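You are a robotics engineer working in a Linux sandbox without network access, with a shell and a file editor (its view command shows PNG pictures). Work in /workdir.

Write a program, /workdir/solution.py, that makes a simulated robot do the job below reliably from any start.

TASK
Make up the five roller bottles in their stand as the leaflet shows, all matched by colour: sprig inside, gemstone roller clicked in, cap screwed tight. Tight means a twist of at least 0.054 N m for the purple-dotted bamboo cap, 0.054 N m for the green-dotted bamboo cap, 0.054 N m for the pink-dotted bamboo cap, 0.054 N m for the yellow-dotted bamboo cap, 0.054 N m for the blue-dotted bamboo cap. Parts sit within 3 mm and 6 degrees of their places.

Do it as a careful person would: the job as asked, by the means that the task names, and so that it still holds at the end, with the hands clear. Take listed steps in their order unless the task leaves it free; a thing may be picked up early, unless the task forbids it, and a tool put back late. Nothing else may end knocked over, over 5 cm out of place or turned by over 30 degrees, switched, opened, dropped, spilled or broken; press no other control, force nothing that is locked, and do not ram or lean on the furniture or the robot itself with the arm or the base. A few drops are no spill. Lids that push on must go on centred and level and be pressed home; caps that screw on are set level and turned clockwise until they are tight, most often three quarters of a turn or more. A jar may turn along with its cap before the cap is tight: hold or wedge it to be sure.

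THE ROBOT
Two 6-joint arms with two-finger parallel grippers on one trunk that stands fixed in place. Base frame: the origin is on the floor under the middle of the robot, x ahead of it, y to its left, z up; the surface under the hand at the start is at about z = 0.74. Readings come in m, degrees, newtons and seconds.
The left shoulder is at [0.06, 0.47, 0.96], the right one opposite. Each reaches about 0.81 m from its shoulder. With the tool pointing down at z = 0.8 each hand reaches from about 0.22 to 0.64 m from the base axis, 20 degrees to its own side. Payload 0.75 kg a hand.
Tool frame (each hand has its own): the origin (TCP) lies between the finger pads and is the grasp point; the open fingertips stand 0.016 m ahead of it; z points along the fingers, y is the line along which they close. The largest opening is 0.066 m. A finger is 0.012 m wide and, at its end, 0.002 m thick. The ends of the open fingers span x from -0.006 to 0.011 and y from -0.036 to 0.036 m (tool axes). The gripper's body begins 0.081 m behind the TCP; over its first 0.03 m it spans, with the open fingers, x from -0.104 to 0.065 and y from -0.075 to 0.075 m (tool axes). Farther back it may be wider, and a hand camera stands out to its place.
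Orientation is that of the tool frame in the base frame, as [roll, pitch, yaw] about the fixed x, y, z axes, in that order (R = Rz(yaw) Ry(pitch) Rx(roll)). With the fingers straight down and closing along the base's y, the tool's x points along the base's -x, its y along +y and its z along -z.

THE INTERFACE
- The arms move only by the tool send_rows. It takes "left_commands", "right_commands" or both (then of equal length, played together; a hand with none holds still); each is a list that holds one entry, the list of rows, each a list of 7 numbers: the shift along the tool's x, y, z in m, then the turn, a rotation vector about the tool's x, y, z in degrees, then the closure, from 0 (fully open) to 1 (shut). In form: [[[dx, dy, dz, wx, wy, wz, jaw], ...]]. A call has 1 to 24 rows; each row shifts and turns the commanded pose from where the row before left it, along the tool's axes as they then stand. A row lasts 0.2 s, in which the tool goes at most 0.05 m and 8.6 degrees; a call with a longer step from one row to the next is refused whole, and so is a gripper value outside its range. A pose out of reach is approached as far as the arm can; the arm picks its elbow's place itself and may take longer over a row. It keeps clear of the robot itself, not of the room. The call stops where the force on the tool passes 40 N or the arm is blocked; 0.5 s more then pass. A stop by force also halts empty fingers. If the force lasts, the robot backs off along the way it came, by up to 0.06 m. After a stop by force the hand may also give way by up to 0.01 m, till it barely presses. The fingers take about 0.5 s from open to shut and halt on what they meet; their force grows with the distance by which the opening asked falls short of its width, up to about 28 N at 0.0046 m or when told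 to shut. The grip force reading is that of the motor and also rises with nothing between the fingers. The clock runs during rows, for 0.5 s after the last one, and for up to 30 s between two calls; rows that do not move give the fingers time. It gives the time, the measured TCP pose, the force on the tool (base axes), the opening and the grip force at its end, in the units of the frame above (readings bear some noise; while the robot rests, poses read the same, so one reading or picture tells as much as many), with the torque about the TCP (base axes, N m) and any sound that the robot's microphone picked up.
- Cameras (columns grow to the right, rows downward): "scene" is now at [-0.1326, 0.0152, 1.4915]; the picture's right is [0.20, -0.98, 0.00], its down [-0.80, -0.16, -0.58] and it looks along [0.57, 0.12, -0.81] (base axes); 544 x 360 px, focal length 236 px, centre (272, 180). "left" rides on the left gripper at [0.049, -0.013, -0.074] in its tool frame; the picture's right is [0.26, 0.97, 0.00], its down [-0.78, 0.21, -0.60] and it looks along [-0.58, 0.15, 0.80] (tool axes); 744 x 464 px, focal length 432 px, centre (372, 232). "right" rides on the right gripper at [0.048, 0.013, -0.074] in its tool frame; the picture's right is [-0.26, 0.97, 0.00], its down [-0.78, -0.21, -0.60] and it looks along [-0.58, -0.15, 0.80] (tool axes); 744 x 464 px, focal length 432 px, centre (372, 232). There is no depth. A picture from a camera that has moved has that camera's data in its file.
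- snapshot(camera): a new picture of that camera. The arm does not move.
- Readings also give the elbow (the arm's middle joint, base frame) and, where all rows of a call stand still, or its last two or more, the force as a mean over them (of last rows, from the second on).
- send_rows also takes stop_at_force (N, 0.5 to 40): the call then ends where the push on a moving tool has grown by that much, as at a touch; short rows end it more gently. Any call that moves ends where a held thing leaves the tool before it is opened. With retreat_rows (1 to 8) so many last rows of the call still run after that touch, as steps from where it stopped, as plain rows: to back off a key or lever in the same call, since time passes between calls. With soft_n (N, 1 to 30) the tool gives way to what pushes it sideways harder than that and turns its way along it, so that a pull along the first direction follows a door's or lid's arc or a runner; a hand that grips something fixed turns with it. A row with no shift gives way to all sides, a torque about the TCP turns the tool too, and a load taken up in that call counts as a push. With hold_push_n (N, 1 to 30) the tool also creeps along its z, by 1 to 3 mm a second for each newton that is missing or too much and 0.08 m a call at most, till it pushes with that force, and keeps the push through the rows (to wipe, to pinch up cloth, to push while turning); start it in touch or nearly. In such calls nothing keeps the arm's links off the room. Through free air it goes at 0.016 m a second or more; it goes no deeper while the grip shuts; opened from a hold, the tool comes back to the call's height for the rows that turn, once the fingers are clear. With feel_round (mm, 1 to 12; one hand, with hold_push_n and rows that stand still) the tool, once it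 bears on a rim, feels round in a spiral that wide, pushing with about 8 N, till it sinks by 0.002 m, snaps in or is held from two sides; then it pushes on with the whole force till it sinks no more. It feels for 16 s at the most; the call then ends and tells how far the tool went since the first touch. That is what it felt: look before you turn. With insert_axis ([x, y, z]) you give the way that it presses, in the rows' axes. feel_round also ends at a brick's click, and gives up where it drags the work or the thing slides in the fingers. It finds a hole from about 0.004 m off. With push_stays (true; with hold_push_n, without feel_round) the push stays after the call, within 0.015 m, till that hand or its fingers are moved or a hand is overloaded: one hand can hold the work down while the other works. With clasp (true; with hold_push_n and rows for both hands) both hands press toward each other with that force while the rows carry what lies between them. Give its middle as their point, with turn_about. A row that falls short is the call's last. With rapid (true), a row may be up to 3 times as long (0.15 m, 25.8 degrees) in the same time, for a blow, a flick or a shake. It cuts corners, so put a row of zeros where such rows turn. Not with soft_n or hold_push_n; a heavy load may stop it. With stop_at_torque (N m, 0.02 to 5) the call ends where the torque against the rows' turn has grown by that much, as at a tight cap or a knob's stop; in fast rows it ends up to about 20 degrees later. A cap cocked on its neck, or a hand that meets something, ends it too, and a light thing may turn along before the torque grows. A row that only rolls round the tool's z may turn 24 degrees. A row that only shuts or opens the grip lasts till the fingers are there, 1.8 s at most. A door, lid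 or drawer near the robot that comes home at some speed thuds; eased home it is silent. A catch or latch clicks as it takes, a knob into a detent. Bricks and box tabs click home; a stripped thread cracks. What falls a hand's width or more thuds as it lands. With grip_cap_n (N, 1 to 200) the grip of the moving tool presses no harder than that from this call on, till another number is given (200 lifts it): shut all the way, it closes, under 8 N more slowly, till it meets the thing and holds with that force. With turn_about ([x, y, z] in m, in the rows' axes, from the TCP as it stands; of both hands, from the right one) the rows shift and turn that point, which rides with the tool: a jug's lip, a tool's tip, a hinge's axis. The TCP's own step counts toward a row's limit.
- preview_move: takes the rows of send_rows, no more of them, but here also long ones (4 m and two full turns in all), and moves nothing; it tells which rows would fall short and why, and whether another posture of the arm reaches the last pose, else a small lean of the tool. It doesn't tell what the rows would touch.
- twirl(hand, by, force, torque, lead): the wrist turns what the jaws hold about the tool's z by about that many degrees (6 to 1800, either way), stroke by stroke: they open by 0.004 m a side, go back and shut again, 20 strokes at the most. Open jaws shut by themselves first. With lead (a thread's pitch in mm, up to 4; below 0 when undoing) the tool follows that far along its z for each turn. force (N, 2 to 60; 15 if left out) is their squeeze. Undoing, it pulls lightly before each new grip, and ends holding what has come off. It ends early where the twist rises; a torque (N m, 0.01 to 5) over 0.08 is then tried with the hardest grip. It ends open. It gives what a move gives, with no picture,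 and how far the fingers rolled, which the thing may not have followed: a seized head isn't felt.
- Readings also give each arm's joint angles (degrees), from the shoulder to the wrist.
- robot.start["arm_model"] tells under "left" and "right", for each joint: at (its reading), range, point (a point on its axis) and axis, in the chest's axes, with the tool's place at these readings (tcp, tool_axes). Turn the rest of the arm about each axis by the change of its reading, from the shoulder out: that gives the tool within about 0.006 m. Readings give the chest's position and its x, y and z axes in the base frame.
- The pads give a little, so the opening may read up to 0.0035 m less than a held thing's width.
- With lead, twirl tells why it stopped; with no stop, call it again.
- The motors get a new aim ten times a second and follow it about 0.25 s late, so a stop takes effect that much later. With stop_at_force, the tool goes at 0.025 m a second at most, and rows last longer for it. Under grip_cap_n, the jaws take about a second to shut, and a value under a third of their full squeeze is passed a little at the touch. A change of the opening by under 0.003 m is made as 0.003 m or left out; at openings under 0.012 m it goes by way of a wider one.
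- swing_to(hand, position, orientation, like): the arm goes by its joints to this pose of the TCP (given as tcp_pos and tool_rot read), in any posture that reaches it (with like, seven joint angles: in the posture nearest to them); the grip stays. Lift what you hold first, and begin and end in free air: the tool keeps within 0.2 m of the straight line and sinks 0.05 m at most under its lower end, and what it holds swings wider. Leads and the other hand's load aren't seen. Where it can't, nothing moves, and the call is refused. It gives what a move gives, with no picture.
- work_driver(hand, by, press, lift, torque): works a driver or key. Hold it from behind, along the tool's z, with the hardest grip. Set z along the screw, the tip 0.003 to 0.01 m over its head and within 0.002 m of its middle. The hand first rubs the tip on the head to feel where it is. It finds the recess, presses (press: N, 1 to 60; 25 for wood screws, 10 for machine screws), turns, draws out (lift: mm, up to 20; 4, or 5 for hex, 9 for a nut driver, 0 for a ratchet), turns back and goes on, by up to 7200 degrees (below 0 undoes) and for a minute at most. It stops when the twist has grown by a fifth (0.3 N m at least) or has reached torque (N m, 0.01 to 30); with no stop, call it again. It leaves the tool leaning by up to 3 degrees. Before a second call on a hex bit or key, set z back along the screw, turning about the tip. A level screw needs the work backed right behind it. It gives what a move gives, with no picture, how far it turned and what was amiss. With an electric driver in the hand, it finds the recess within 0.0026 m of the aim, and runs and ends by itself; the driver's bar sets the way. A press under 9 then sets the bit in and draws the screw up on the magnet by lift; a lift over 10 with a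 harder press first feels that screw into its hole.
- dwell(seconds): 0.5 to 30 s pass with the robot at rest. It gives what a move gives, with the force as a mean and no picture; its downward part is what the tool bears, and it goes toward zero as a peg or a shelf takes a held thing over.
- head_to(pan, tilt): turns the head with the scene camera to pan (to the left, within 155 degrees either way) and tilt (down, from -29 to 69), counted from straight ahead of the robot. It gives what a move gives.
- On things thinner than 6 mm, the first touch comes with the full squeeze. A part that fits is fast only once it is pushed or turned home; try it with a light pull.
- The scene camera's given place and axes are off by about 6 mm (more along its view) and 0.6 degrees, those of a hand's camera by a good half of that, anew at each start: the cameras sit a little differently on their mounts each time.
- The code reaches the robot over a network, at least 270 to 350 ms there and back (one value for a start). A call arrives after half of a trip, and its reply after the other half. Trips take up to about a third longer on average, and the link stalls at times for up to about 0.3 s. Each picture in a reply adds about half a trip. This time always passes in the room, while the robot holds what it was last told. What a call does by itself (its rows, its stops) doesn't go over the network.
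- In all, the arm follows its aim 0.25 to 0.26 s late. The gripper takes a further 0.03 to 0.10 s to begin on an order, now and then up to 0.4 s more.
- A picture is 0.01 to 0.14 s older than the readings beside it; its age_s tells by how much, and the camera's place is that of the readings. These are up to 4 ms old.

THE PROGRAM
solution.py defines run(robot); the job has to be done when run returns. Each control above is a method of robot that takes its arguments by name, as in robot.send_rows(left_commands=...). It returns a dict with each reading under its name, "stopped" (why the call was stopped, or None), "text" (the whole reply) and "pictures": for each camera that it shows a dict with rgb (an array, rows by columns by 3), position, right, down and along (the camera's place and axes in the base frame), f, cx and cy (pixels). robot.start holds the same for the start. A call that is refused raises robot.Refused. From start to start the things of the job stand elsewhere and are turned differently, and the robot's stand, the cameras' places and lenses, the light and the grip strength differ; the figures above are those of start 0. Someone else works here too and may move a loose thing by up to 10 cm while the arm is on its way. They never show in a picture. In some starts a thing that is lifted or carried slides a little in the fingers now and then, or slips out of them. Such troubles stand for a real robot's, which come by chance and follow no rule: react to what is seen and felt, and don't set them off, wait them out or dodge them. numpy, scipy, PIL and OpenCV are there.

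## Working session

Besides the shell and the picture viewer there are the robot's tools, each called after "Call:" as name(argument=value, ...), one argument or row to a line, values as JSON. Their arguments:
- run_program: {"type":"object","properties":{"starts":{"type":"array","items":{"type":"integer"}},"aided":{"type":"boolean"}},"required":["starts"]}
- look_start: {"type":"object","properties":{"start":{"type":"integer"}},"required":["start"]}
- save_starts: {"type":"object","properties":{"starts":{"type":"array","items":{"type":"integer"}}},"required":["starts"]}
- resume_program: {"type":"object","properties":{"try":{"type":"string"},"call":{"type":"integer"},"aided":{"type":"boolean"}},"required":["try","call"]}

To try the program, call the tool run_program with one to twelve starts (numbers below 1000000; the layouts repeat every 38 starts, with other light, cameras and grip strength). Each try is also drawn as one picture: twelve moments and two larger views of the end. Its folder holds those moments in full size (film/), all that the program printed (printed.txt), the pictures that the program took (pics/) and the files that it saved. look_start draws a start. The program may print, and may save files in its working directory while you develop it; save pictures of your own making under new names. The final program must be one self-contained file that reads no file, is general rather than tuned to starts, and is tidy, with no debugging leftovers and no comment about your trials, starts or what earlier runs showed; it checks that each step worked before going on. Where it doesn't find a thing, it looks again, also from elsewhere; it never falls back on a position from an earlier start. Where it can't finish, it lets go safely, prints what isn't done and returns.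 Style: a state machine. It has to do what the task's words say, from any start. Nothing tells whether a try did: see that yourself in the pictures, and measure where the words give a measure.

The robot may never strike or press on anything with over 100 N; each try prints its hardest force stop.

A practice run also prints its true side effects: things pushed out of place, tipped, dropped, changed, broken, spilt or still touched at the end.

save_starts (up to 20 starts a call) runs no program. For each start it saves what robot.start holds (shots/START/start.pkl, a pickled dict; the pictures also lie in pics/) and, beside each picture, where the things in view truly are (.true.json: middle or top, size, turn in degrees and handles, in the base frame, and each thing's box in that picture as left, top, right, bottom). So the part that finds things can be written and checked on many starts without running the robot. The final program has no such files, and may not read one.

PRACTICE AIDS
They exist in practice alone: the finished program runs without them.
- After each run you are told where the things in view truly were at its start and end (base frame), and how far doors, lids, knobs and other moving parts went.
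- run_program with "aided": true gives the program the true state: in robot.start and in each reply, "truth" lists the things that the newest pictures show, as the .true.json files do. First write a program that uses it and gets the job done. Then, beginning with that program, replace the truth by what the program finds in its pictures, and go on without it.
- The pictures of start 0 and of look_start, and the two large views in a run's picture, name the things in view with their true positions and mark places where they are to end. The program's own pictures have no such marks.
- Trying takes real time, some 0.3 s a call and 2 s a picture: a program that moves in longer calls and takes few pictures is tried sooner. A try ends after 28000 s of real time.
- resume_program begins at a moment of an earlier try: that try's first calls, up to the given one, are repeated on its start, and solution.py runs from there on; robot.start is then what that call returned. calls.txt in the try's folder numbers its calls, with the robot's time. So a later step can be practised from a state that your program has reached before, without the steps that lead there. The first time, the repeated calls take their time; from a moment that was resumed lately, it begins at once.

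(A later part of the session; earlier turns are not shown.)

```bash
cd /workdir; cat src/c_arm.py
```

```text
# ---------------------------------------------------------------- one arm: readings, friction, moves

OPENING = 0.066


def jacobian(side, q):
    """Shift (m) and turn (rad) of the tool for a radian of each joint."""
    s = MIRROR[side]
    R1 = rot_z(s * q[0])
    R3 = R1 @ rot_y(q[1] + q[2])
    R4 = R3 @ rot_z(s * q[3])
    tool_z = (R4 @ rot_y(q[4]))[:, 2]
    elbow = R1 @ rot_y(q[1]) @ [0.0595, 0, 0.3]
    wrist = elbow + R3[:, 2] * FORE
    axes = np.array([s * UP, R1[:, 1], R1[:, 1], s * R3[:, 2], R4[:, 1], s * tool_z])
    levers = wrist + tool_z * HAND - np.array([0 * UP, 0 * UP, elbow, wrist, wrist, wrist])
    return np.vstack([np.cross(axes, levers).T, axes.T])


def gravity_load(q):
    """The arm's weight on each joint, in the direction of its reading (N m, roughly)."""
    upper, fore = np.sin(np.radians(q[1] + BEND)) * UPPER, np.sin(np.radians(q[1] + q[2])) * FORE
    hand = (rot_y(q[1] + q[2]) @ rot_z(q[3]) @ rot_y(q[4]))[0, 2] * 0.1
    return 9.81 * np.array([0, 2.0 * upper + 1.15 * fore + 0.6 * hand, 1.15 * fore + 0.6 * hand, 0, 0, 0])


def rows_between(a, b, jaw, step=0.045, angle=8.0):
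    w, shift = rotvec(a[:3, :3].T @ b[:3, :3]), b[:3, 3] - a[:3, 3]
    n = int(max(1, np.ceil(np.linalg.norm(shift) / step), np.ceil(np.linalg.norm(w) / angle)))
    return [[float(v) for v in (*(shift / n) @ (a[:3, :3] @ from_rotvec(w * i / n)), *(w / n), jaw)] for i in range(n)]


def blend(a, b, t):
    return pose(a[:3, :3] @ from_rotvec(rotvec(a[:3, :3].T @ b[:3, :3]) * t), a[:3, 3] + (b[:3, 3] - a[:3, 3]) * t)


def moved(T, shift):
    return pose(T[:3, :3], T[:3, 3] + shift)


class Trouble(Exception):
    """A step went otherwise than it should."""


class Arm:
    """Soft joints stick until their aim leads them by a dead band; `aim` is the running estimate of that aim."""

    DROOP_PER_LOAD = np.array([0, 0.16, 0.13, 0, 0, 0])
    PLAY, PLAY_PER_LOAD = np.array([0.18, 0.22, 0.2, 0.28, 0.28, 0.22]), np.array([0, 0.085, 0.07, 0, 0, 0])
    STIFFNESS = np.array([1.35, 4.6, 4.0, 0.55, 1.45, 0.17])  # N m a degree

    def __init__(self, rig, side):
        self.rig, self.side = rig, side
        self.read(rig.robot.start)
        self.mount = inverse(forward(side, self.q)) @ Picture(rig.robot.start["pictures"][side]).given
        self.aim, self.jaw, self.cal = self.q.copy(), 0.0, None

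    def settle_on(self, q, T, weight):
        """Joint angles near q that give the pose T."""
        now = forward(self.side, q)
        scale = np.r_[np.full(3, 1 / 5e-5), np.full(3, weight)]
        J = np.radians(jacobian(self.side, q)) * scale[:, None]
        r = np.r_[T[:3, 3] - now[:3, 3], np.radians(rotvec(T[:3, :3] @ now[:3, :3].T))] * scale
        return q + np.linalg.solve(J.T @ J + np.eye(6) / 0.04 ** 2, J.T @ r)

    def read(self, reply):
        s = self.side
        T = pose(Rotation.from_euler("xyz", reply[s + "_tool_rot"], degrees=True).as_matrix(), reply[s + "_tcp_pos"])
        self.q = self.settle_on(np.delete(reply[s + "_joint angles"], 2), T, 1500.0)
        self.width, self.squeeze = reply[s + "_width"], reply[s + "_gripper_force"]
        self.force = np.array(reply.get(s + "_mean force", reply[s + "_ft_force"]), float)
        self.torque = np.array(reply[s + "_ft_torque"], float)

    @property
    def T(self):
        return self.cal.tool(self.q)

    def joints(self, T, near=None):
        near = self.q if near is None else near
        options = [q for q in self.cal.joints(T) if (q > LOW).all() and (q < HIGH).all()]
        if not options:
            raise Trouble("out of reach")
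        return min(options, key=lambda q: abs(q - near).max())

    def lead(self, q, way):
        """How far the aim lies from joints that slide in these directions (0: the middle of the dead band)."""
        load = gravity_load(q)
        return way * (self.PLAY + self.PLAY_PER_LOAD * abs(load)) - self.DROOP_PER_LOAD * load

    def reckon(self, before, lead):
        """After a free move: joints that slid far have the planned lead, the others lie within their band."""
        gap = np.where(abs(self.q - before) > 0.4, lead, self.aim - self.q)
        self.aim = self.q + np.clip(gap, self.lead(self.q, -1), self.lead(self.q, 1))

    def play(self, rows, rest=0, **options):
        rows = rows + [[0.0] * 6 + [self.jaw]] * rest
        for i in range(0, len(rows), 24):
            reply = self.rig.call("send_rows", **{self.side + "_commands": [rows[i:i + 24]]}, **options)
            if reply["stopped"]:
                self.aim = self.q + self.lead(self.q, 0)
                if "torque" not in reply["stopped"]:
                    raise Trouble(reply["stopped"])
                break
        return reply

    def send(self, aims, step=0.045, **options):
        rows = []
        for aim in aims:
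            aim = np.clip(aim, LOW + 0.5, HIGH - 0.5)
            aim[2] = max(aim[2], BEND + 4)
            rows += rows_between(forward(self.side, self.aim), forward(self.side, aim), self.jaw, step)
            self.aim = aim
        return self.play(rows, **options)

    def shift(self, shifts, **options):
        """Shifts the aim by these steps (base axes) without turning it; turning rows are played less exactly."""
        T, rows = forward(self.side, self.aim), []
        for shift in shifts:
            rows += rows_between(T, moved(T, shift), self.jaw)
            T = moved(T, shift)
        self.aim = min(joints_for(self.side, T) or [self.aim], key=lambda q: abs(q - self.aim).max())
        return self.play(rows, **options)

    def open(self, width=OPENING):
        self.jaw = float(np.clip(1 - width / OPENING, 0, 1))
        self.play([], rest=2)

    def shut(self, force):
        self.jaw = 1.0
        self.play([], rest=3, grip_cap_n=force)

    def swing(self, q):
        """Goes by the joints to these angles; False if the robot finds no way there."""
        aim = np.clip(q + self.lead(q, np.sign(q - self.q)), LOW + 0.5, HIGH - 0.5)
        T = forward(self.side, aim)
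        angles = Rotation.from_matrix(T[:3, :3]).as_euler("xyz", degrees=True)
        try:
            reply = self.rig.call("swing_to", hand=self.side, position=T[:3, 3].tolist(), orientation=angles.tolist(), like=np.insert(aim, 2, 0).tolist())
        except self.rig.robot.Refused:
            return False
        self.aim = aim
        if reply["stopped"]:
            self.aim = self.q + self.lead(self.q, 0)
            raise Trouble(reply["stopped"])
        return True

    def bearing_down(self, q, point, force):
        """How far the aim has to lead the joints for a point of the tool to press straight down with that force."""
        lever = forward(self.side, q)[:3, :3] @ point
        return jacobian(self.side, q).T @ np.r_[-force * UP, np.cross(lever, -force * UP)] / self.STIFFNESS

    def press(self, q, point, force):
        return self.send([q + self.lead(q, 0) + self.bearing_down(q, point, force)], rest=2)

    def trace(self, path, point=np.zeros(3), force=0.0, **options):
        """Leads the joints through these angles, friction allowed for, pressing down all along if a force is given."""
        before, aims = self.q, []
        lead = self.lead(self.q, 0) if force else self.aim - self.q
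        for a, b in zip(path, path[1:]):
            lead = np.where(abs(b - a) > 0.02, self.lead(b, np.sign(b - a)), lead)
            aims.append(b + lead + self.bearing_down(b, point, force))
        reply = self.send(aims, **options)
        if not force:
            self.reckon(before, lead)
        return reply

    def follow(self, poses, **options):
        path = [self.q]
        for T in poses:
            path.append(self.joints(T, path[-1]))
        return self.trace(path, **options)

    def line(self, T, step=0.02, **options):
        start = self.T
        n = int(max(1, np.ceil(np.linalg.norm(T[:3, 3] - start[:3, 3]) / step), np.ceil(np.linalg.norm(rotvec(start[:3, :3].T @ T[:3, :3])) / 6)))
        return self.follow([blend(start, T, (i + 1) / n) for i in range(n)], **options)

    def glide(self, by, step=0.004, slack=0.0, free=True, **options):
        """Moves the tool straight by that much without turning its aim; the height may miss by `slack`."""
        before, q, aim = self.q, self.q, self.aim
        by = self.cal.to_base[:3, :3] @ by
        start, shifts, n = forward(self.side, q)[:3, 3], [], int(np.ceil(np.linalg.norm(by) / step + 1e-6))
        for i in range(n):
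            J = np.radians(jacobian(self.side, q))
            per_shift = np.linalg.solve(J.T @ J + 1e-9 * np.eye(6), J.T)[:, :3]
            low, high = np.minimum(self.lead(q, -0.9), aim - q), np.maximum(self.lead(q, 0.9), aim - q)
            want, shift = start + by * (i + 1) / n - forward(self.side, q)[:3, 3], np.zeros(3)
            for _ in range(80):
                gap = aim + per_shift @ shift - q
                slide = gap - np.clip(gap, low, high)
                miss = want - J[:3] @ slide
                miss[2] -= np.clip(miss[2], -slack, slack)
                shift += 0.5 * miss
            q, aim = q + slide, aim + per_shift @ shift
            shifts.append(shift)
        reply = self.shift(shifts, **options)
        if free:
            self.reckon(before, aim - q)
        return reply

    def place(self, point, goal, across=0.0004, height=0.001, tries=8):
        """Nudges the tool in free air until a point of it (tool axes) is that near the goal."""
        for _ in range(tries):
            miss = goal - apply(self.T, point)
            if np.hypot(*miss[:2]) < across and abs(miss[2]) < height:
                return True
            self.glide(miss, slack=0.6 * height)
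        return False

    def look(self):
        picture = Picture(self.rig.call("snapshot", camera=self.side)["pictures"][self.side])
        picture.side, picture.width = self.side, self.width
        picture.q = self.settle_on(self.q, picture.given @ inverse(self.mount), 8000.0)
        self.cal.learn(picture, picture.q)
        return self.placed(picture)

    def placed(self, picture):
        """The picture with its camera where the calibration now has it."""
        picture.tool = self.cal.tool(picture.q)
        picture.T = picture.tool @ self.cal.mount
        picture.hidden = hidden_by_fingers(picture)
        return picture
```

```bash
cd /workdir; cat src/g_move.py; cat src/y_dev.py
```

```text
# ---------------------------------------------------------------- getting about and looking

PARKED = np.array([8.0, -25.0, 110.0, 0.0, 75.0, 0.0])
# Views of the left half of the work area: the spot (x, y), heading off the arm's own, tilt, distance and roll.
SURVEY = [(0.0, 0.1, 0, 25, 0.33, 0), (0.0, 0.25, 10, 20, 0.33, -20), (0.1, 0.3, 30, 30, 0.33, 0), (0.1, 0.12, -20, 30, 0.31, 30),
          (-0.08, 0.0, 0, 15, 0.3, 60), (-0.1, 0.15, 0, 10, 0.28, -90), (-0.08, 0.33, 20, 10, 0.3, 90), (0.0, 0.2, 0, -5, 0.24, 150),
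          (0.05, 0.36, 20, 20, 0.3, -60), (0.15, 0.2, 0, 25, 0.3, -10), (-0.03, 0.1, -50, 40, 0.26, 0), (-0.03, 0.2, 50, 35, 0.26, -40)]


def facing(arm, target, heading, tilt, distance, roll):
    """The tool pose whose camera looks at the target from that far, `tilt` degrees off straight down."""
    R = tool_axes(heading, tilt, roll + 90)
    return pose(R, target - R[:, 2] * distance) @ inverse(arm.cal.mount)


def survey_postures(arm, shift):
    sign = -MIRROR[arm.side]
    for x, y, heading, tilt, distance, roll in SURVEY:
        target = np.array([x, y * sign, 0.0]) + shift
        for ease in range(8):
            T = facing(arm, target, bearing(target - arm.cal.shoulder) + sign * heading * (1 - ease / 8), tilt + 4 * ease, distance, sign * roll)
            T[2, 3] = max(T[2, 3], 0.15)
            options = [q for q in arm.cal.joints(T) if (q > LOW + 8).all() and (q < HIGH - 8).all() and q[2] > 30 and q[4] > 10]
            if options:
                yield options[0]
                break


def viewpoint(arm, room, sights, target, wish):
    """Joint angles for a close look at a target; wish(direction to the camera) gives a cost. None if there are none."""
    options = []
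    for heading, tilt, distance, roll in itertools.product(range(0, 360, 24), (8, 22, 36, 50, 62), (0.19, 0.24, 0.3), (0, 90, 180, -90)):
        T = facing(arm, target, heading, tilt, distance, roll)
        cost, q = posture(arm, T)
        if q is not None:
            back = -(T @ arm.cal.mount)[:3, 2]
            options.append(Hold(0.3 * cost + 15 * distance + wish(back) + abs(q - arm.q).max() / 120, arm, None, back, T, q, distance))

    def check(hold):
        if min(room.for_hand(arm, hold.T, OPENING)) > 0.02:
            blocked = sights.gaps(target + hold.spin * np.linspace(0.025, hold.opening, 24)[:, None]).min() < 0.008
            return hold._replace(cost=hold.cost + 4 * blocked)

    return next((hold.q for hold in cheapest(options, check)), None)


def column(arm, q, height):
    """Joint angles that lift the tool to a height, drawn toward the shoulder as far as the reach demands."""
    T, path, drawn = arm.cal.tool(q), [q], 0.0
    inward, rise = unit((arm.cal.shoulder - T[:3, 3]) * [1, 1, 0]), height - T[2, 3]
    for lift in np.linspace(0, rise, int(np.ceil(max(rise, 0) / 0.025)) + 1)[1:]:
        while not (options := [p for p in arm.cal.joints(moved(T, lift * UP + drawn * inward)) if p[2] > min(q[2] - 3, 36)]):
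            drawn += 0.004
        path.append(min(options, key=lambda p: abs(p - path[-1]).max()))
    return path


def joint_line(arm, a, b):
    n = int(np.ceil(max(abs(b - a).max() / 6, np.linalg.norm(arm.cal.tool(a)[:3, 3] - arm.cal.tool(b)[:3, 3]) / 0.03, 1)))
    return list(np.linspace(a, b, n + 1))


def free_way(arm, room, goal, held):
    """A way up, across and down to the goal's joint angles that keeps the hand and its load clear."""
    def space(q):
        if (q < LOW + 1).any() or (q > HIGH - 1).any():
            return -1.0
        T = arm.cal.tool(q)
        gaps = list(room.for_hand(arm, T, arm.width))
        if held is not None:
            points = held.carried(T).points()[::3]
            gaps += [room.gaps(points).min(), (points[:, 2] - ground(points)).min()]
        return min(gaps)

    best = (-np.inf, None)
    for height in (-1.0, 0.05, 0.08, 0.11, 0.14, 0.17, 0.2, 0.24, 0.28, 0.33):
        up, down = column(arm, arm.q, height), column(arm, goal, height)
        across = joint_line(arm, up[-1], down[-1])
        spare = [space(q) - (0.03 if across[0][4] * across[-1][4] < 0 else 0.016) for q in across]
        for leg in up, down:
            spare += [space(q) - min(0.003, space(leg[0]) - 0.001) for q in leg[1:]]
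        best = max(best, (min(spare), (up, across, down[::-1])), key=lambda option: option[0])
        if best[0] > 0:
            break
    if best[0] < -0.006:
        raise Trouble("there is no free way")
    return best[1]


def travel(arm, room, goal, held=None):
    up, across, down = free_way(arm, room, goal, held)
    if len(up) > 1:
        arm.trace(up)
    if across[0][4] * across[-1][4] > 0 or not arm.swing(across[-1]):
        arm.trace(joint_line(arm, arm.q, across[-1]))
    if abs(arm.q - across[-1]).max() > 5 and not arm.swing(across[-1]):
        raise Trouble("the arm didn't get where it was sent")
    if len(down) > 1:
        arm.trace([arm.q] + down[1:])


def carrying(held, goal, like):
    """The tool pose, as near as may be to the given one, that puts a held part in the goal pose."""
    now = like[:3, :3] @ held.axis
    R = turn(np.cross(now, goal.axis), np.degrees(np.arccos(np.clip(now @ goal.axis, -1, 1)))) @ like[:3, :3]
    return pose(R, goal.centre - R @ held.centre)


def between_pads(held, grasp):
    """A part (tool axes) as the closing pads centre and align it."""
    flat = np.array([1.0, 0.0, 1.0])
    return Thing(held.kind, held.colour, held.centre * flat, held.axis * (1 - flat if grasp.ends else flat))


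def close_in(arm, T, point):
    """Brings the open fingers from the waiting pose round a part."""
    near = blend(T, backed(T), 0.4)
    arm.line(near, 0.012)
    arm.place(point, apply(near, point), 0.001, 0.002, 4)
    arm.glide(apply(T, point) + 0.002 * UP - apply(arm.T, point))
    arm.place(point, apply(T, point), 0.0007, 0.0006)
    if np.linalg.norm(apply(arm.T, point) - apply(T, point)) > 0.003:
        raise Trouble("the fingers didn't get round the part")


def lower(arm, point, height):
    """Lowers a point of the tool toward a height until something stops it; gives the height reached."""
    over = apply(arm.T, point)
    for _ in range(20):
        now = apply(arm.T, point)
        step = min(0.004, now[2] - height + 0.001)
        if step < 0.002:
            break
        arm.glide(np.r_[0.4 * (over - now)[:2], -step], step=0.002, free=False)
        if now[2] - apply(arm.T, point)[2] < 0.3 * step:
            break
    return apply(arm.T, point)[2]


def stroke_for(arm, room, cap):
    """The grasp and the joint angles, from first to last, of the longest clockwise stroke that the arm can give a cap."""
    best = (0.0, None, [])
    for lean, roll in (0, 0), (14, 180), (14, 0), (26, 180), (26, 0), (38, 180), (38, 0), (48, 180):
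        grasp, run = Grasp(CAP, lean, roll, 0.019), []
        for spin in bearing(cap.centre - arm.cal.shoulder) + np.arange(360 if lean == 0 else 144, -361 if lean == 0 else -145, -8):
            T = grasp.on(cap, spin)
            q = posture(arm, T)[1]
            fits = q is not None and q[2] > 48 and q[4] > 20 and abs(q[5]) < 160 and room.for_hand(arm, T, grasp.width + 0.008)[0] > 0.003
            run = (run if run and abs(q - run[-1]).max() < 25 else []) + [q] if fits else []
            worth = min(len(run), 24) * (1 - lean / 150)
            if worth > best[0]:
                best = (worth, grasp, run[-24:])
    return best

import pickle,time,os,traceback
np.set_printoptions(precision=1,suppress=True,linewidth=220)
LOG=open('log.txt','w')
NAMES=dict(purple=('lavender','amethyst','purple'),green=('rosemary','jade','green'),pink=('heather','rose q','pink'),yellow=('goldenrod','citrine','yellow'),blue=('cornflower','lapis','blue-d'))
class D: n=0;truth={};origin=None;pics=0;meta=[];t0=time.time()
def log(*a): print(*a,file=LOG,flush=True)
def mm(v): return '['+' '.join('%.1f'%x for x in np.asarray(v)*1000)+']'
def true_of(kind,colour,near=None):
    c=[(k,t) for k,t in D.truth.items() if any(k.startswith(NAMES[c_]) for c_ in ([colour] if colour else NAMES)) and (kind.name if kind is not ROLLER else 'ball') in k]
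    if not c or D.origin is None: return None
    o=[(np.array(t['centre'])-D.origin,t['yaw'],t['tilt'],t['n'],k) for k,t in c]
    return min(o,key=lambda x:np.linalg.norm(x[0]-near) if near is not None else 0)
def vs(t):
    r=true_of(t.kind,t.colour,t.centre)
    return '' if r is None else ' err %s tilt %s%s%s'%(mm(t.centre-r[0]),r[2],'' if r[3]==D.n else ' (old)','' if t.colour else ' '+r[4][:6])
GLOBALS={id(v):k for k,v in list(globals().items()) if isinstance(v,Kind)}
ALLG=[g for v in GRASPS.values() for l in v for g in l]
def dump(obj,path,robot):
    class P(pickle.Pickler):
        def persistent_id(self,o):
            if o is robot: return 'robot'
            if id(o) in GLOBALS: return 'g:'+GLOBALS[id(o)]
            if isinstance(o,type) and globals().get(o.__name__) is o and o.__module__==Job.__module__: return 'g:'+o.__name__
    with open(path,'wb') as f: P(f).dump(obj)
def load(path,robot):
    class U(pickle.Unpickler):
        def persistent_load(self,i): return robot if i=='robot' else globals()[i[2:]]
    return U(open(path,'rb')).load()
_placed=Arm.look
def _look(self):
    p=_placed(self);j=self.rig
    D.meta.append(dict({k:v for k,v in p.__dict__.items() if k not in('rgb','hidden')},n=D.n,i=D.pics,state=D.state,thing=j.thing and (j.thing.kind.name,j.thing.colour,j.thing.centre,j.thing.axis),held=j.held and (j.held.centre,j.held.axis),stand=j.world.stand,truth={k:t for k,t in D.truth.items() if t['n']==D.n},origin=D.origin))
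    return p
Arm.look=_look
def hs(h): return '%s%s%d/%d%+d q3=%d q5=%d'%(h.arm.side[0],'E' if h.grasp.ends else 'S' if h.grasp.shallow else '',h.grasp.lean,h.grasp.roll//180,h.spin,h.q[2],h.q[4])
def dev(j,what,*a):
    arm=j.arm
    if what=='call':
        D.n+=1;r=a[1];D.pics+=a[0]=='snapshot'
        for t in r.get('truth') or []: D.truth[t['name']]=dict(t,n=D.n)
        if r.get('stopped'): log(D.n,' STOP',r['stopped'][:90])
        elif a[0]!='snapshot':
            for l in r.get('text','').split('\n'):
                if l.strip() and not l.startswith(('left','right','clock','chest','head pan','truth')): log(D.n,' TEXT',l[:200])
    elif what=='state':
        D.state=a[0].name
        if a[0] is not State.CHOOSE: log(D.n,D.state,j.thing,'t=%d'%(time.time()-D.t0))
        if a[0] in(State.CHOOSE,State.FINISH):
            pic,way,j.picture,j.way=j.picture,j.way,None,None;dump((j,D.n,D.truth,D.origin),'ck_%d.pkl'%D.n,j.robot);j.picture,j.way=pic,way
            pickle.dump(D.meta,open('meta.pkl','wb'))
    elif what=='trouble': log(D.n,' TROUBLE',a[0],'| w %.1f'%(arm.width*1000) if arm else '',mm(arm.T[:3,3]) if arm else '',arm.q if arm else '')
    elif what=='board':
        p=a[0][:3,3];D.origin=np.r_[np.round((p[:2]-[0.425,-0.015])/0.05)*0.05+[0.425,-0.015],0.749];log(' board',mm(p),'%.2f'%a[1])
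    elif what=='seen': log(D.n,'  seen',a[0],mm(a[0].centre),a[0].axis*10,'m %.2f'%a[1],vs(a[0]))
    elif what=='stand':
        t=D.truth.get('roller bottle stand');log(D.n,'  stand',mm(a[0][:2,3]),'%.1f'%bearing(a[0][:3,0]),a[1],t and (mm(np.array(t['centre'])-D.origin),t['yaw']+90))
    elif what=='plan': p=a[0];log('  plan',p and ('%.1f'%p.cost,hs(p.pick),'open %.1f'%(p.pick.opening*1000),hs(p.put),mm(p.goal.centre),p.final))
    elif what=='gripped': log(D.n,'  grip w %.1f f %.1f'%(arm.width*1000,arm.squeeze),'miss',mm(arm.T[:3,3]-j.way.pick.grasp.on(j.thing,j.way.pick.spin)[:3,3]))
    elif what=='held':
        T=j.picture.tool;log(D.n,'  held m %.2f'%a[1],'foot moved',mm(T[:3,:3]@(a[0].foot-j.held.foot)),'turn %.1f'%np.degrees(np.cross(j.held.axis,a[0].axis)[1]),vs(a[0].carried(T)),'prior',vs(j.held.carried(T)))
    elif what=='target':
        if a[0].kind is not BOTTLE:
            b=j.world.in_stand(BOTTLE,a[0].colour);s,m=still_there(b,[j.picture]);log('  bottle now',mm(s.centre-b.centre),'m %.2f'%m,vs(b))
        s,c=fit_stand(j.world.stand,[j.picture]);log('  stand now',mm(apply(s,[HOLE_X,SLOT_Y[a[0].colour],0])-apply(j.world.stand,[HOLE_X,SLOT_Y[a[0].colour],0])),c)
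    elif what=='lowered': log(D.n,'  lowered',mm(a[0][:2]),'z %.1f'%(a[1]*1000),mm(apply(arm.T,j.held.foot)[:2]-j.world.seat(j.thing.kind,j.thing.colour).centre[:2]),arm.force)
    elif what=='pressed': log(D.n,'  press',a[0],mm(apply(arm.T,a[1])),arm.force)
    elif what=='stroke': log('  stroke',a[0].side,a[1] and (a[1].lean,a[1].roll,len(a[2]),a[2][0],a[2][-1]))
    elif what=='turned':
        s=''
        if AIDED:
            j.call('snapshot',camera=arm.side);c,b=(true_of(k,j.thing.colour) for k in(CAP,BOTTLE))
            if c and b: s='cap %s %d bottle %d tilt %d rel %d%s'%(mm(c[0]),c[1],b[1],b[2],(b[1]-c[1])%360,'' if c[3]==b[3]==D.n else ' (old)')
        log(D.n,'  turned %.0f'%a[0],bool(a[1]),mm(apply(arm.T,a[2])),arm.force,'Mz %.2f'%arm.torque[2],s)
def run(robot):
    global AIDED
    AIDED='truth' in robot.start
    try:
        if RESUME:
            j,D.n,D.truth,D.origin=load('/workdir/runs/'+RESUME,robot);j.run(State.CHOOSE)
        else: Job(robot).run()
    except Exception: log(traceback.format_exc());raise
    finally: pickle.dump(D.meta,open('meta.pkl','wb'));log('END',D.n,'t=%d'%(time.time()-D.t0))
```

```bash
cd /workdir; cat src/h_job.py
```

```text
# ---------------------------------------------------------------- the job

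WORK_AREA = ((-0.21, -0.41), (0.23, 0.43))
ORDER = (BOTTLE, SPRIG, ROLLER, CAP)
LEAST_MATCH = {BOTTLE: 0.3, SPRIG: 0.3, ROLLER: 0.53, CAP: 0.42}
SQUEEZE = {BOTTLE: 20, SPRIG: 5, ROLLER: 200, CAP: 200}
MOUTH = {BOTTLE: STAND_TOP, SPRIG: NECK_TOP, ROLLER: NECK_TOP, CAP: NECK_TOP + 0.014}
ENTERED = {BOTTLE: STAND_TOP - 0.01, SPRIG: NECK_TOP - 0.026, ROLLER: NECK_TOP - 0.003, CAP: NECK_TOP - 0.003}
FEELING = [0 * UP] + [level(heading) * radius for radius, step in ((0.0011, 60), (0.0022, 45)) for heading in range(0, 360, step)]
CAP_HOME, THREAD_LEAD, TIGHT_TWIST, SCREW_PUSH = 0.082, 0.0033, 0.085, 10.0
MOST_FAILURES = 8

State = enum.Enum("State", "CALIBRATE SURVEY CHOOSE LOCATE PLAN PICK SET_DOWN INSERT PRESS VERIFY SCREW INSPECT RECOVER FINISH DONE")


class Job:
    """The state machine: each state is the method of that name and returns the next state."""

    def __init__(self, robot):
        self.robot, self.world = robot, World()
        self.arms = [Arm(self, side) for side in ("left", "right")]
        self.arm = self.thing = self.held = self.way = self.picture = None
        self.failures, self.shunned, self.tight, self.given_up = collections.Counter(), [], set(), set()
        self.surveys, self.putting_back, self.inspections = 0, False, 0

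    def run(self, state=State.CALIBRATE):
        while state is not State.DONE:
            dev(self, "state", state)
            try:
                state = getattr(self, state.name.lower())()
            except (Trouble, self.robot.Refused) as trouble:
                print(f"{state.name.lower()} ({self.thing}): {trouble}")
                dev(self, "trouble", trouble)
                self.failures[str(self.thing)] += 1
                hopeless = state is State.FINISH or sum(self.failures.values()) > 10 * MOST_FAILURES
                state = State.RECOVER if not hopeless else State.DONE if state is State.FINISH else State.FINISH

    # ------------------------------------------------------------ helpers

    def call(self, name, **arguments):
        reply = getattr(self.robot, name)(**arguments)
        dev(self, "call", name, reply)
        if "clock" in reply:
            for arm in self.arms:
                arm.read(reply)
        return reply

    def use(self, arm):
        """Makes this the working arm and sends the other out of the way."""
        for other in self.arms:
            if other is not arm and abs(other.q - PARKED).max() > 5:
                travel(other, self.world.room(), PARKED)
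        self.arm = arm

    def nearest_arm(self, point):
        return min(self.arms, key=lambda arm: np.linalg.norm(point - arm.cal.shoulder))

    def watch(self, target, wish, without=()):
        """A close picture of a target, by the working arm if that can see it well."""
        room = self.world.room()
        for arm in sorted(self.arms, key=lambda arm: np.linalg.norm(target - arm.cal.shoulder) - 0.08 * (arm is self.arm)):
            q = viewpoint(arm, room, self.world.room(without), target, wish)
            if q is not None:
                self.use(arm)
                arm.open()
                travel(arm, room, q)
                return arm.look()
        raise Trouble("no place to look from")

    def watch_slot(self, colour, height, back):
        """A close picture of a place in the stand from that side; it also tells where the stand and its bottle are now."""
        target = apply(self.world.stand, [HOLE_X, SLOT_Y[colour], height])
        picture = self.watch(target, lambda way: 4 * np.linalg.norm(way - unit(back)), [(kind.name, colour) for kind in ORDER])
        stand, count = fit_stand(self.world.stand, [picture], fine=False)
        dev(self, "stand", stand, count)
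        if count == 0:
            raise Trouble("the stand isn't where it was")
        self.world.stand = stand
        bottle, match = still_there(self.world.seat(BOTTLE, colour), [picture])
        dev(self, "seen", bottle, match)
        if match < LEAST_MATCH[BOTTLE] or np.linalg.norm(bottle.centre - self.world.seat(BOTTLE, colour).centre) > 0.003:
            return picture, None
        return picture, bottle

    def height_on(self, bottle, kind, picture):
        """The height of the foot of a roller or cap on its bottle, and how well it matches there."""
        guesses = [standing(kind, bottle.colour, bottle.centre, height) for height in np.arange(0.08, 0.1, 0.001)]
        thing = max(guesses, key=Sight([picture], guesses[8], fine=False).score)
        thing = Sight([picture], thing).fit(thing, [UP, unit(np.cross(UP, thing.centre - picture.T[:3, 3]))])
        match = Sight([picture], thing, fine=False).match(thing)
        dev(self, "seen", thing, match)
        return thing.foot[2], match

    def carry(self, goal, like):
        """Takes the held part over a pose, sees how it sits in the fingers, and gives the tool's pose for the goal."""
        arm = self.arm
        travel(arm, self.world.room(), arm.joints(moved(carrying(self.held, goal, like.T), 0.012 * UP), like.q), self.held)
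        self.picture = arm.look()
        if arm.width < self.way.pick.grasp.width - 0.006:
            raise Trouble("it slipped out of the fingers")
        held, match = in_hand(self.held, self.picture)
        dev(self, "held", held, match)
        if match > 0.3 and not self.way.pick.grasp.ends:
            self.held = held
        return carrying(self.held, goal, like.T)

    def let_go(self, gap, away):
        arm = self.arm
        arm.open(arm.width + 2 * gap)
        self.held = None
        arm.glide(0.012 * unit(away[:3, 3] - arm.T[:3, 3]))
        arm.trace([arm.q, *column(arm, arm.q, arm.T[2, 3] + 0.03)[1:]])

    # ------------------------------------------------------------ states

    def calibrate(self):
        for arm in self.arms:
            if not arm.swing(PARKED):
                raise Trouble("an arm can't get out of the head's view")
        for pan, tilt in (0, 50), (15, 55), (-15, 45), (0, 60):
            self.call("head_to", pan=pan, tilt=tilt)
            board, match = find_board(Picture(self.call("snapshot", camera="scene")["pictures"]["scene"]))
            dev(self, "board", board, match)
            if match > 0.4:
                for arm in self.arms:
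                    arm.cal = Calibration(arm.side, board, arm.mount)
                return State.SURVEY
        print("The work board doesn't show; nothing is done.")
        return State.DONE

    def survey(self):
        """Looks the whole work area over, which also calibrates the arms, and notes where everything is."""
        world, pictures = self.world, []
        shift = level(100 * self.surveys) * 0.03 * (self.surveys > 0)
        self.surveys += 1
        for arm in sorted(self.arms, key=lambda arm: arm is not self.arm):
            self.use(arm)
            arm.open()
            taken = []
            for q in survey_postures(arm, shift):
                travel(arm, world.room(), q)
                taken.append(arm.look())
            if len(arm.cal.views) < 6:
                raise Trouble("too little of the board's grid showed")
            pictures += [arm.placed(picture) for picture in taken]
        world.leaflet = find_leaflet(pictures) or world.leaflet
        world.stand = find_stand(pictures, WORK_AREA)
        if world.stand is None:
            raise Trouble("the stand doesn't show")
        world.loose = []
        for kind in ORDER:
            missing = [colour for colour in COLOURS if (kind.name, colour) not in world.made]
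            if kind in (BOTTLE, SPRIG):
                found = [pair for colour in missing for pair in search(kind, colour, pictures, WORK_AREA, 3)[:1]]
            else:
                found = search(kind, None, pictures, WORK_AREA, 16)[:len(missing) + 1] if missing else []
            for thing, match in found:
                thing.colour = thing.colour or colour_of(thing, pictures)
                dev(self, "seen", thing, match)
                if match > LEAST_MATCH[kind]:
                    world.loose.append(thing)
        return State.CHOOSE

    def choose(self):
        """The leaflet's order: all bottles, all sprigs, all rollers, all caps; of each, the hardest to reach first."""
        world = self.world
        for kind in ORDER:
            for colour in COLOURS:
                if self.failures[f"{colour} {kind.name}"] >= MOST_FAILURES:
                    self.given_up.add(colour)
                if kind is CAP and (CAP.name, colour) in world.made and colour not in self.tight | self.given_up:
                    self.thing = world.in_stand(CAP, colour)
                    return State.SCREW
            wanted = [colour for colour in COLOURS if (kind.name, colour) not in world.made and colour not in self.given_up]
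            if not wanted:
                continue
            things = [thing for thing in world.loose if thing.kind is kind and thing.colour in wanted + [None]]
            things = [thing for thing in things if self.failures[str(thing)] < MOST_FAILURES]
            if not things:
                self.failures.update(2 * [f"{colour} {kind.name}" for colour in wanted])
                return State.SURVEY

            def reach(thing):
                seat = world.seat(kind, thing.colour).centre
                return np.linalg.norm(seat - (self.arms[0] if kind is BOTTLE else self.nearest_arm(seat)).cal.shoulder)

            self.thing = min(things, key=lambda thing: (self.failures[str(thing)], -reach(thing) if thing.colour else -9))
            return State.LOCATE
        self.thing = None
        return State.INSPECT

    def locate(self):
        """Takes a close look at the chosen part, and a second from elsewhere if it isn't just as expected."""
        old, kind = self.thing, self.thing.kind
        target = old.at(kind.length / 2 + kind.mark)
        best = unit(UP + 0.7 * old.axis) if old.colour is None else UP if old.lies else None
        self.picture = self.watch(target, lambda way: 4 * (abs(way[2] - 0.75) if best is None else np.linalg.norm(way - best)), [old])
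        pictures = [self.picture]
        thing, match = still_there(old, pictures)
        thing.colour = thing.colour or colour_of(thing, pictures)
        dev(self, "seen", thing, match)
        if match < LEAST_MATCH[kind] or np.linalg.norm(thing.foot - old.foot) > 0.0025 or self.failures[str(old)]:
            first = unit(self.picture.T[:3, 3] - target)
            pictures.append(self.watch(target, lambda way: 8 * abs(np.linalg.norm(way - first) - 0.7), [old]))
            others = [other for other in self.world.loose if other is not old]
            found = [refined(thing, pictures)] + search(kind, old.colour, pictures, (target[:2] - 0.04, target[:2] + 0.04), 3)
            found = [pair for pair in found if all(np.linalg.norm(pair[0].centre - other.centre) > 0.008 for other in others)]
            thing, match = max(found, key=lambda pair: pair[1], default=(thing, 0.0))
            thing.colour = colour_of(thing, pictures) or old.colour if kind in (ROLLER, CAP) else old.colour
            dev(self, "seen", thing, match)
        self.world.loose.remove(old)
        if match < LEAST_MATCH[kind]:
            self.failures[str(old)] += 1
            return State.SURVEY
        self.world.loose.append(thing)
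        self.thing = thing
        return State.CHOOSE if thing.colour != old.colour else State.PLAN

    def plan(self):
        self.way = Planner(self.world, self.arms, self.thing, self.shunned).plan()
        dev(self, "plan", self.way)
        if self.way is None:
            raise Trouble("there is no way to take it")
        return State.PICK

    def pick(self):
        pick, thing = self.way.pick, self.thing
        arm, grasp = pick.arm, pick.grasp
        self.use(arm)
        arm.open(pick.opening)
        travel(arm, self.world.room(), arm.joints(backed(pick.T), pick.q))
        picture = arm.look()
        if views_of(thing, [picture]):
            seen, match = still_there(thing, [picture])
            dev(self, "seen", seen, match)
            if match < 0.6 * LEAST_MATCH[thing.kind] and not self.failures[str(thing)]:
                raise Trouble("it isn't where it was")
            seen, match = still_there(thing, [picture, self.picture])
            dev(self, "seen", seen, match)
            if match > LEAST_MATCH[thing.kind]:
                thing.centre, thing.axis = seen.centre, seen.axis
        self.shunned.append((arm.side, pick.q))
        close_in(arm, grasp.on(thing, pick.spin), grasp.point)
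        arm.shut(SQUEEZE[thing.kind])
        dev(self, "gripped")
        if not -0.0045 < arm.width - grasp.width < 0.003:
            raise Trouble("the fingers closed on something else")
        self.held, self.putting_back = between_pads(thing.carried(inverse(arm.T)), grasp), False
        self.world.loose.remove(thing)
        arm.glide(UP * (0.026 if thing.kind is SPRIG else 0.012))
        self.shunned.pop()
        return State.INSERT if self.way.final else State.SET_DOWN

    def set_down(self):
        arm, goal, put = self.arm, self.way.goal, self.way.put
        T = self.carry(Thing(goal.kind, goal.colour, goal.centre + 0.015 * UP, goal.axis), put)
        arm.line(moved(T, -0.008 * UP), 0.01)
        arm.place(self.held.centre, goal.centre + 0.005 * UP, 0.0015, 0.002, 3)
        lower(arm, self.held.centre, goal.centre[2] + 0.0005)
        arm.press(arm.q, self.held.centre, 0)
        self.thing = Thing(goal.kind, goal.colour, np.r_[apply(arm.T, self.held.centre)[:2], goal.centre[2]], goal.axis)
        self.world.loose.append(self.thing)
        self.let_go((put.opening - put.grasp.width) / 2, backed(arm.T))
        self.failures[f"moving {self.thing}"] += 0.25
        return State.LOCATE if self.failures[f"moving {self.thing}"] < 1 else State.CHOOSE

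    def insert(self):
        """Lowers the part into or onto its place, feeling round for the opening if it meets the rim."""
        arm, kind, colour = self.arm, self.thing.kind, self.thing.colour
        seat = self.world.seat(kind, colour)
        T = self.carry(standing(kind, colour, seat.centre, MOUTH[kind] + 0.006), self.way.put)
        dev(self, "target", seat)
        arm.line(T, 0.006)
        for offset in FEELING:
            over = np.r_[seat.centre[:2], MOUTH[kind] + 0.003] + offset
            arm.place(self.held.foot, over, 0.001 if kind is SPRIG else 0.0005, 0.0015)
            height = lower(arm, self.held.foot, seat.foot[2] - 0.002 * (kind is CAP))
            dev(self, "lowered", offset, height)
            if height < ENTERED[kind]:
                break
            arm.glide(over - apply(arm.T, self.held.foot))
        else:
            raise Trouble("it doesn't go in")
        if kind in (ROLLER, CAP):
            return State.PRESS
        arm.press(arm.q, self.held.foot, 0)
        self.world.made[kind.name, colour] = seat.carried(inverse(self.world.stand))
        self.let_go(0.003, moved(arm.T, UP))
        return State.VERIFY

    def press(self):
        """Presses a roller until it clicks, or a cap onto the start of its thread."""
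        arm, kind, foot = self.arm, self.thing.kind, self.held.foot
        self.world.made[kind.name, self.thing.colour] = self.world.seat(kind, self.thing.colour).carried(inverse(self.world.stand))
        self.held, q = None, arm.q
        for force in (4, 8, 11, 14, 17, 20, 24, 28) if kind is ROLLER else (3, 6):
            text = arm.press(q, foot, force)["text"]
            dev(self, "pressed", force, foot)
            if "snap" in text or "click" in text:
                break
        arm.press(arm.q, foot, 0)
        self.let_go(0.003, moved(arm.T, UP))
        return State.VERIFY

    def verify(self):
        """Looks at the part in its place."""
        world, kind, colour = self.world, self.thing.kind, self.thing.colour
        del world.made[kind.name, colour]
        world.made[kind.name, colour] = world.seat(kind, colour).carried(inverse(world.stand))
        picture, bottle = self.watch_slot(colour, 0.06, (-1, 0, 0.8))
        placed = bottle is not None
        if placed:
            world.made[BOTTLE.name, colour] = bottle.carried(inverse(world.stand))
        if placed and kind in (ROLLER, CAP):
            height, match = self.height_on(bottle, kind, picture)
            placed = match > 0.3 and height < FOOT_LEVEL[kind.name] + 0.004
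        if not placed:
            del world.made[kind.name, colour]
            self.failures[str(self.thing)] += 1
            return State.SURVEY
        return State.CHOOSE

    def screw(self):
        """Turns a cap stroke by stroke, pressing its bottle into the stand, until the twist has risen twice running."""
        colour, world = self.thing.colour, self.world
        room = world.room(without=[(kind.name, colour) for kind in ORDER])
        cap = standing(CAP, colour, world.in_stand(BOTTLE, colour).centre, CAP_HOME + 0.002)
        (_, grasp, path), arm = max(((stroke_for(arm, room, cap), arm) for arm in self.arms), key=lambda pair: pair[0][0])
        dev(self, "stroke", arm, grasp, path)
        if len(path) < 3:
            raise Trouble("there is no room to turn it")
        self.use(arm)
        first = arm.cal.tool(path[0])
        arm.open(grasp.width + 0.008)
        travel(arm, world.room(), arm.joints(backed(first), path[0]))
        close_in(arm, first, grasp.point)
        turned, rises = 0.0, 0
        while rises < 2 and turned < 1300:
            arm.shut(SQUEEZE[CAP])
            if abs(arm.width - grasp.width) > 0.004:
                raise Trouble("the fingers closed on something else")
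            start = arm.T
            arm.press(arm.q, grasp.point, SCREW_PUSH)
            stopped = arm.trace(path, grasp.point, SCREW_PUSH, stop_at_torque=TIGHT_TWIST)["stopped"]
            angle = -rotvec(arm.T[:3, :3] @ start[:3, :3].T)[2] % 360
            angle = angle if angle < 300 else 0.0
            turned += angle
            dev(self, "turned", angle, stopped, grasp.point)
            rises = rises + 1 if stopped and turned > 400 else 0
            arm.press(arm.q, grasp.point, 0)
            arm.open(grasp.width + 0.008)
            if rises < 2:
                arm.trace([arm.q] + path[:int(angle / 8) + 1][::-1])
                arm.place(grasp.point, apply(first, grasp.point), 0.0008, 0.0015, 4)
        self.let_go(0.0, moved(arm.T, UP))
        picture, bottle = self.watch_slot(colour, 0.08, (-1, 0, 0.6))
        if rises < 2 or bottle is None or self.height_on(bottle, CAP, picture)[0] > CAP_HOME + 0.002:
            raise Trouble("the cap isn't tight")
        self.tight.add(colour)
        return State.CHOOSE

    def inspect(self):
        return State.FINISH

    def recover(self):
        """Puts back what the hand still holds, gets it clear, and looks anew."""
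        arm = self.arm
        if arm is None:
            return State.CALIBRATE
        lost = self.held is not None and arm.width < self.way.pick.grasp.width - 0.006
        if self.held is not None and not lost and not self.putting_back:
            self.putting_back, self.way = True, self.way._replace(put=self.way.pick, goal=self.thing, final=False)
            return State.SET_DOWN
        lost = self.held is not None
        self.let_go(0.004, backed(arm.T))
        return State.SURVEY if lost or self.thing is None or self.world.stand is None else State.CHOOSE

    def finish(self):
        self.use(None)
        for colour in COLOURS:
            missing = [kind.name for kind in ORDER if (kind.name, colour) not in self.world.made]
            if missing or colour not in self.tight:
                print(f"Not done, {colour}: " + (", ".join(missing) + " not in place" if missing else "cap not known to be tight"))
        return State.DONE


def run(robot):
    Job(robot).run()
```

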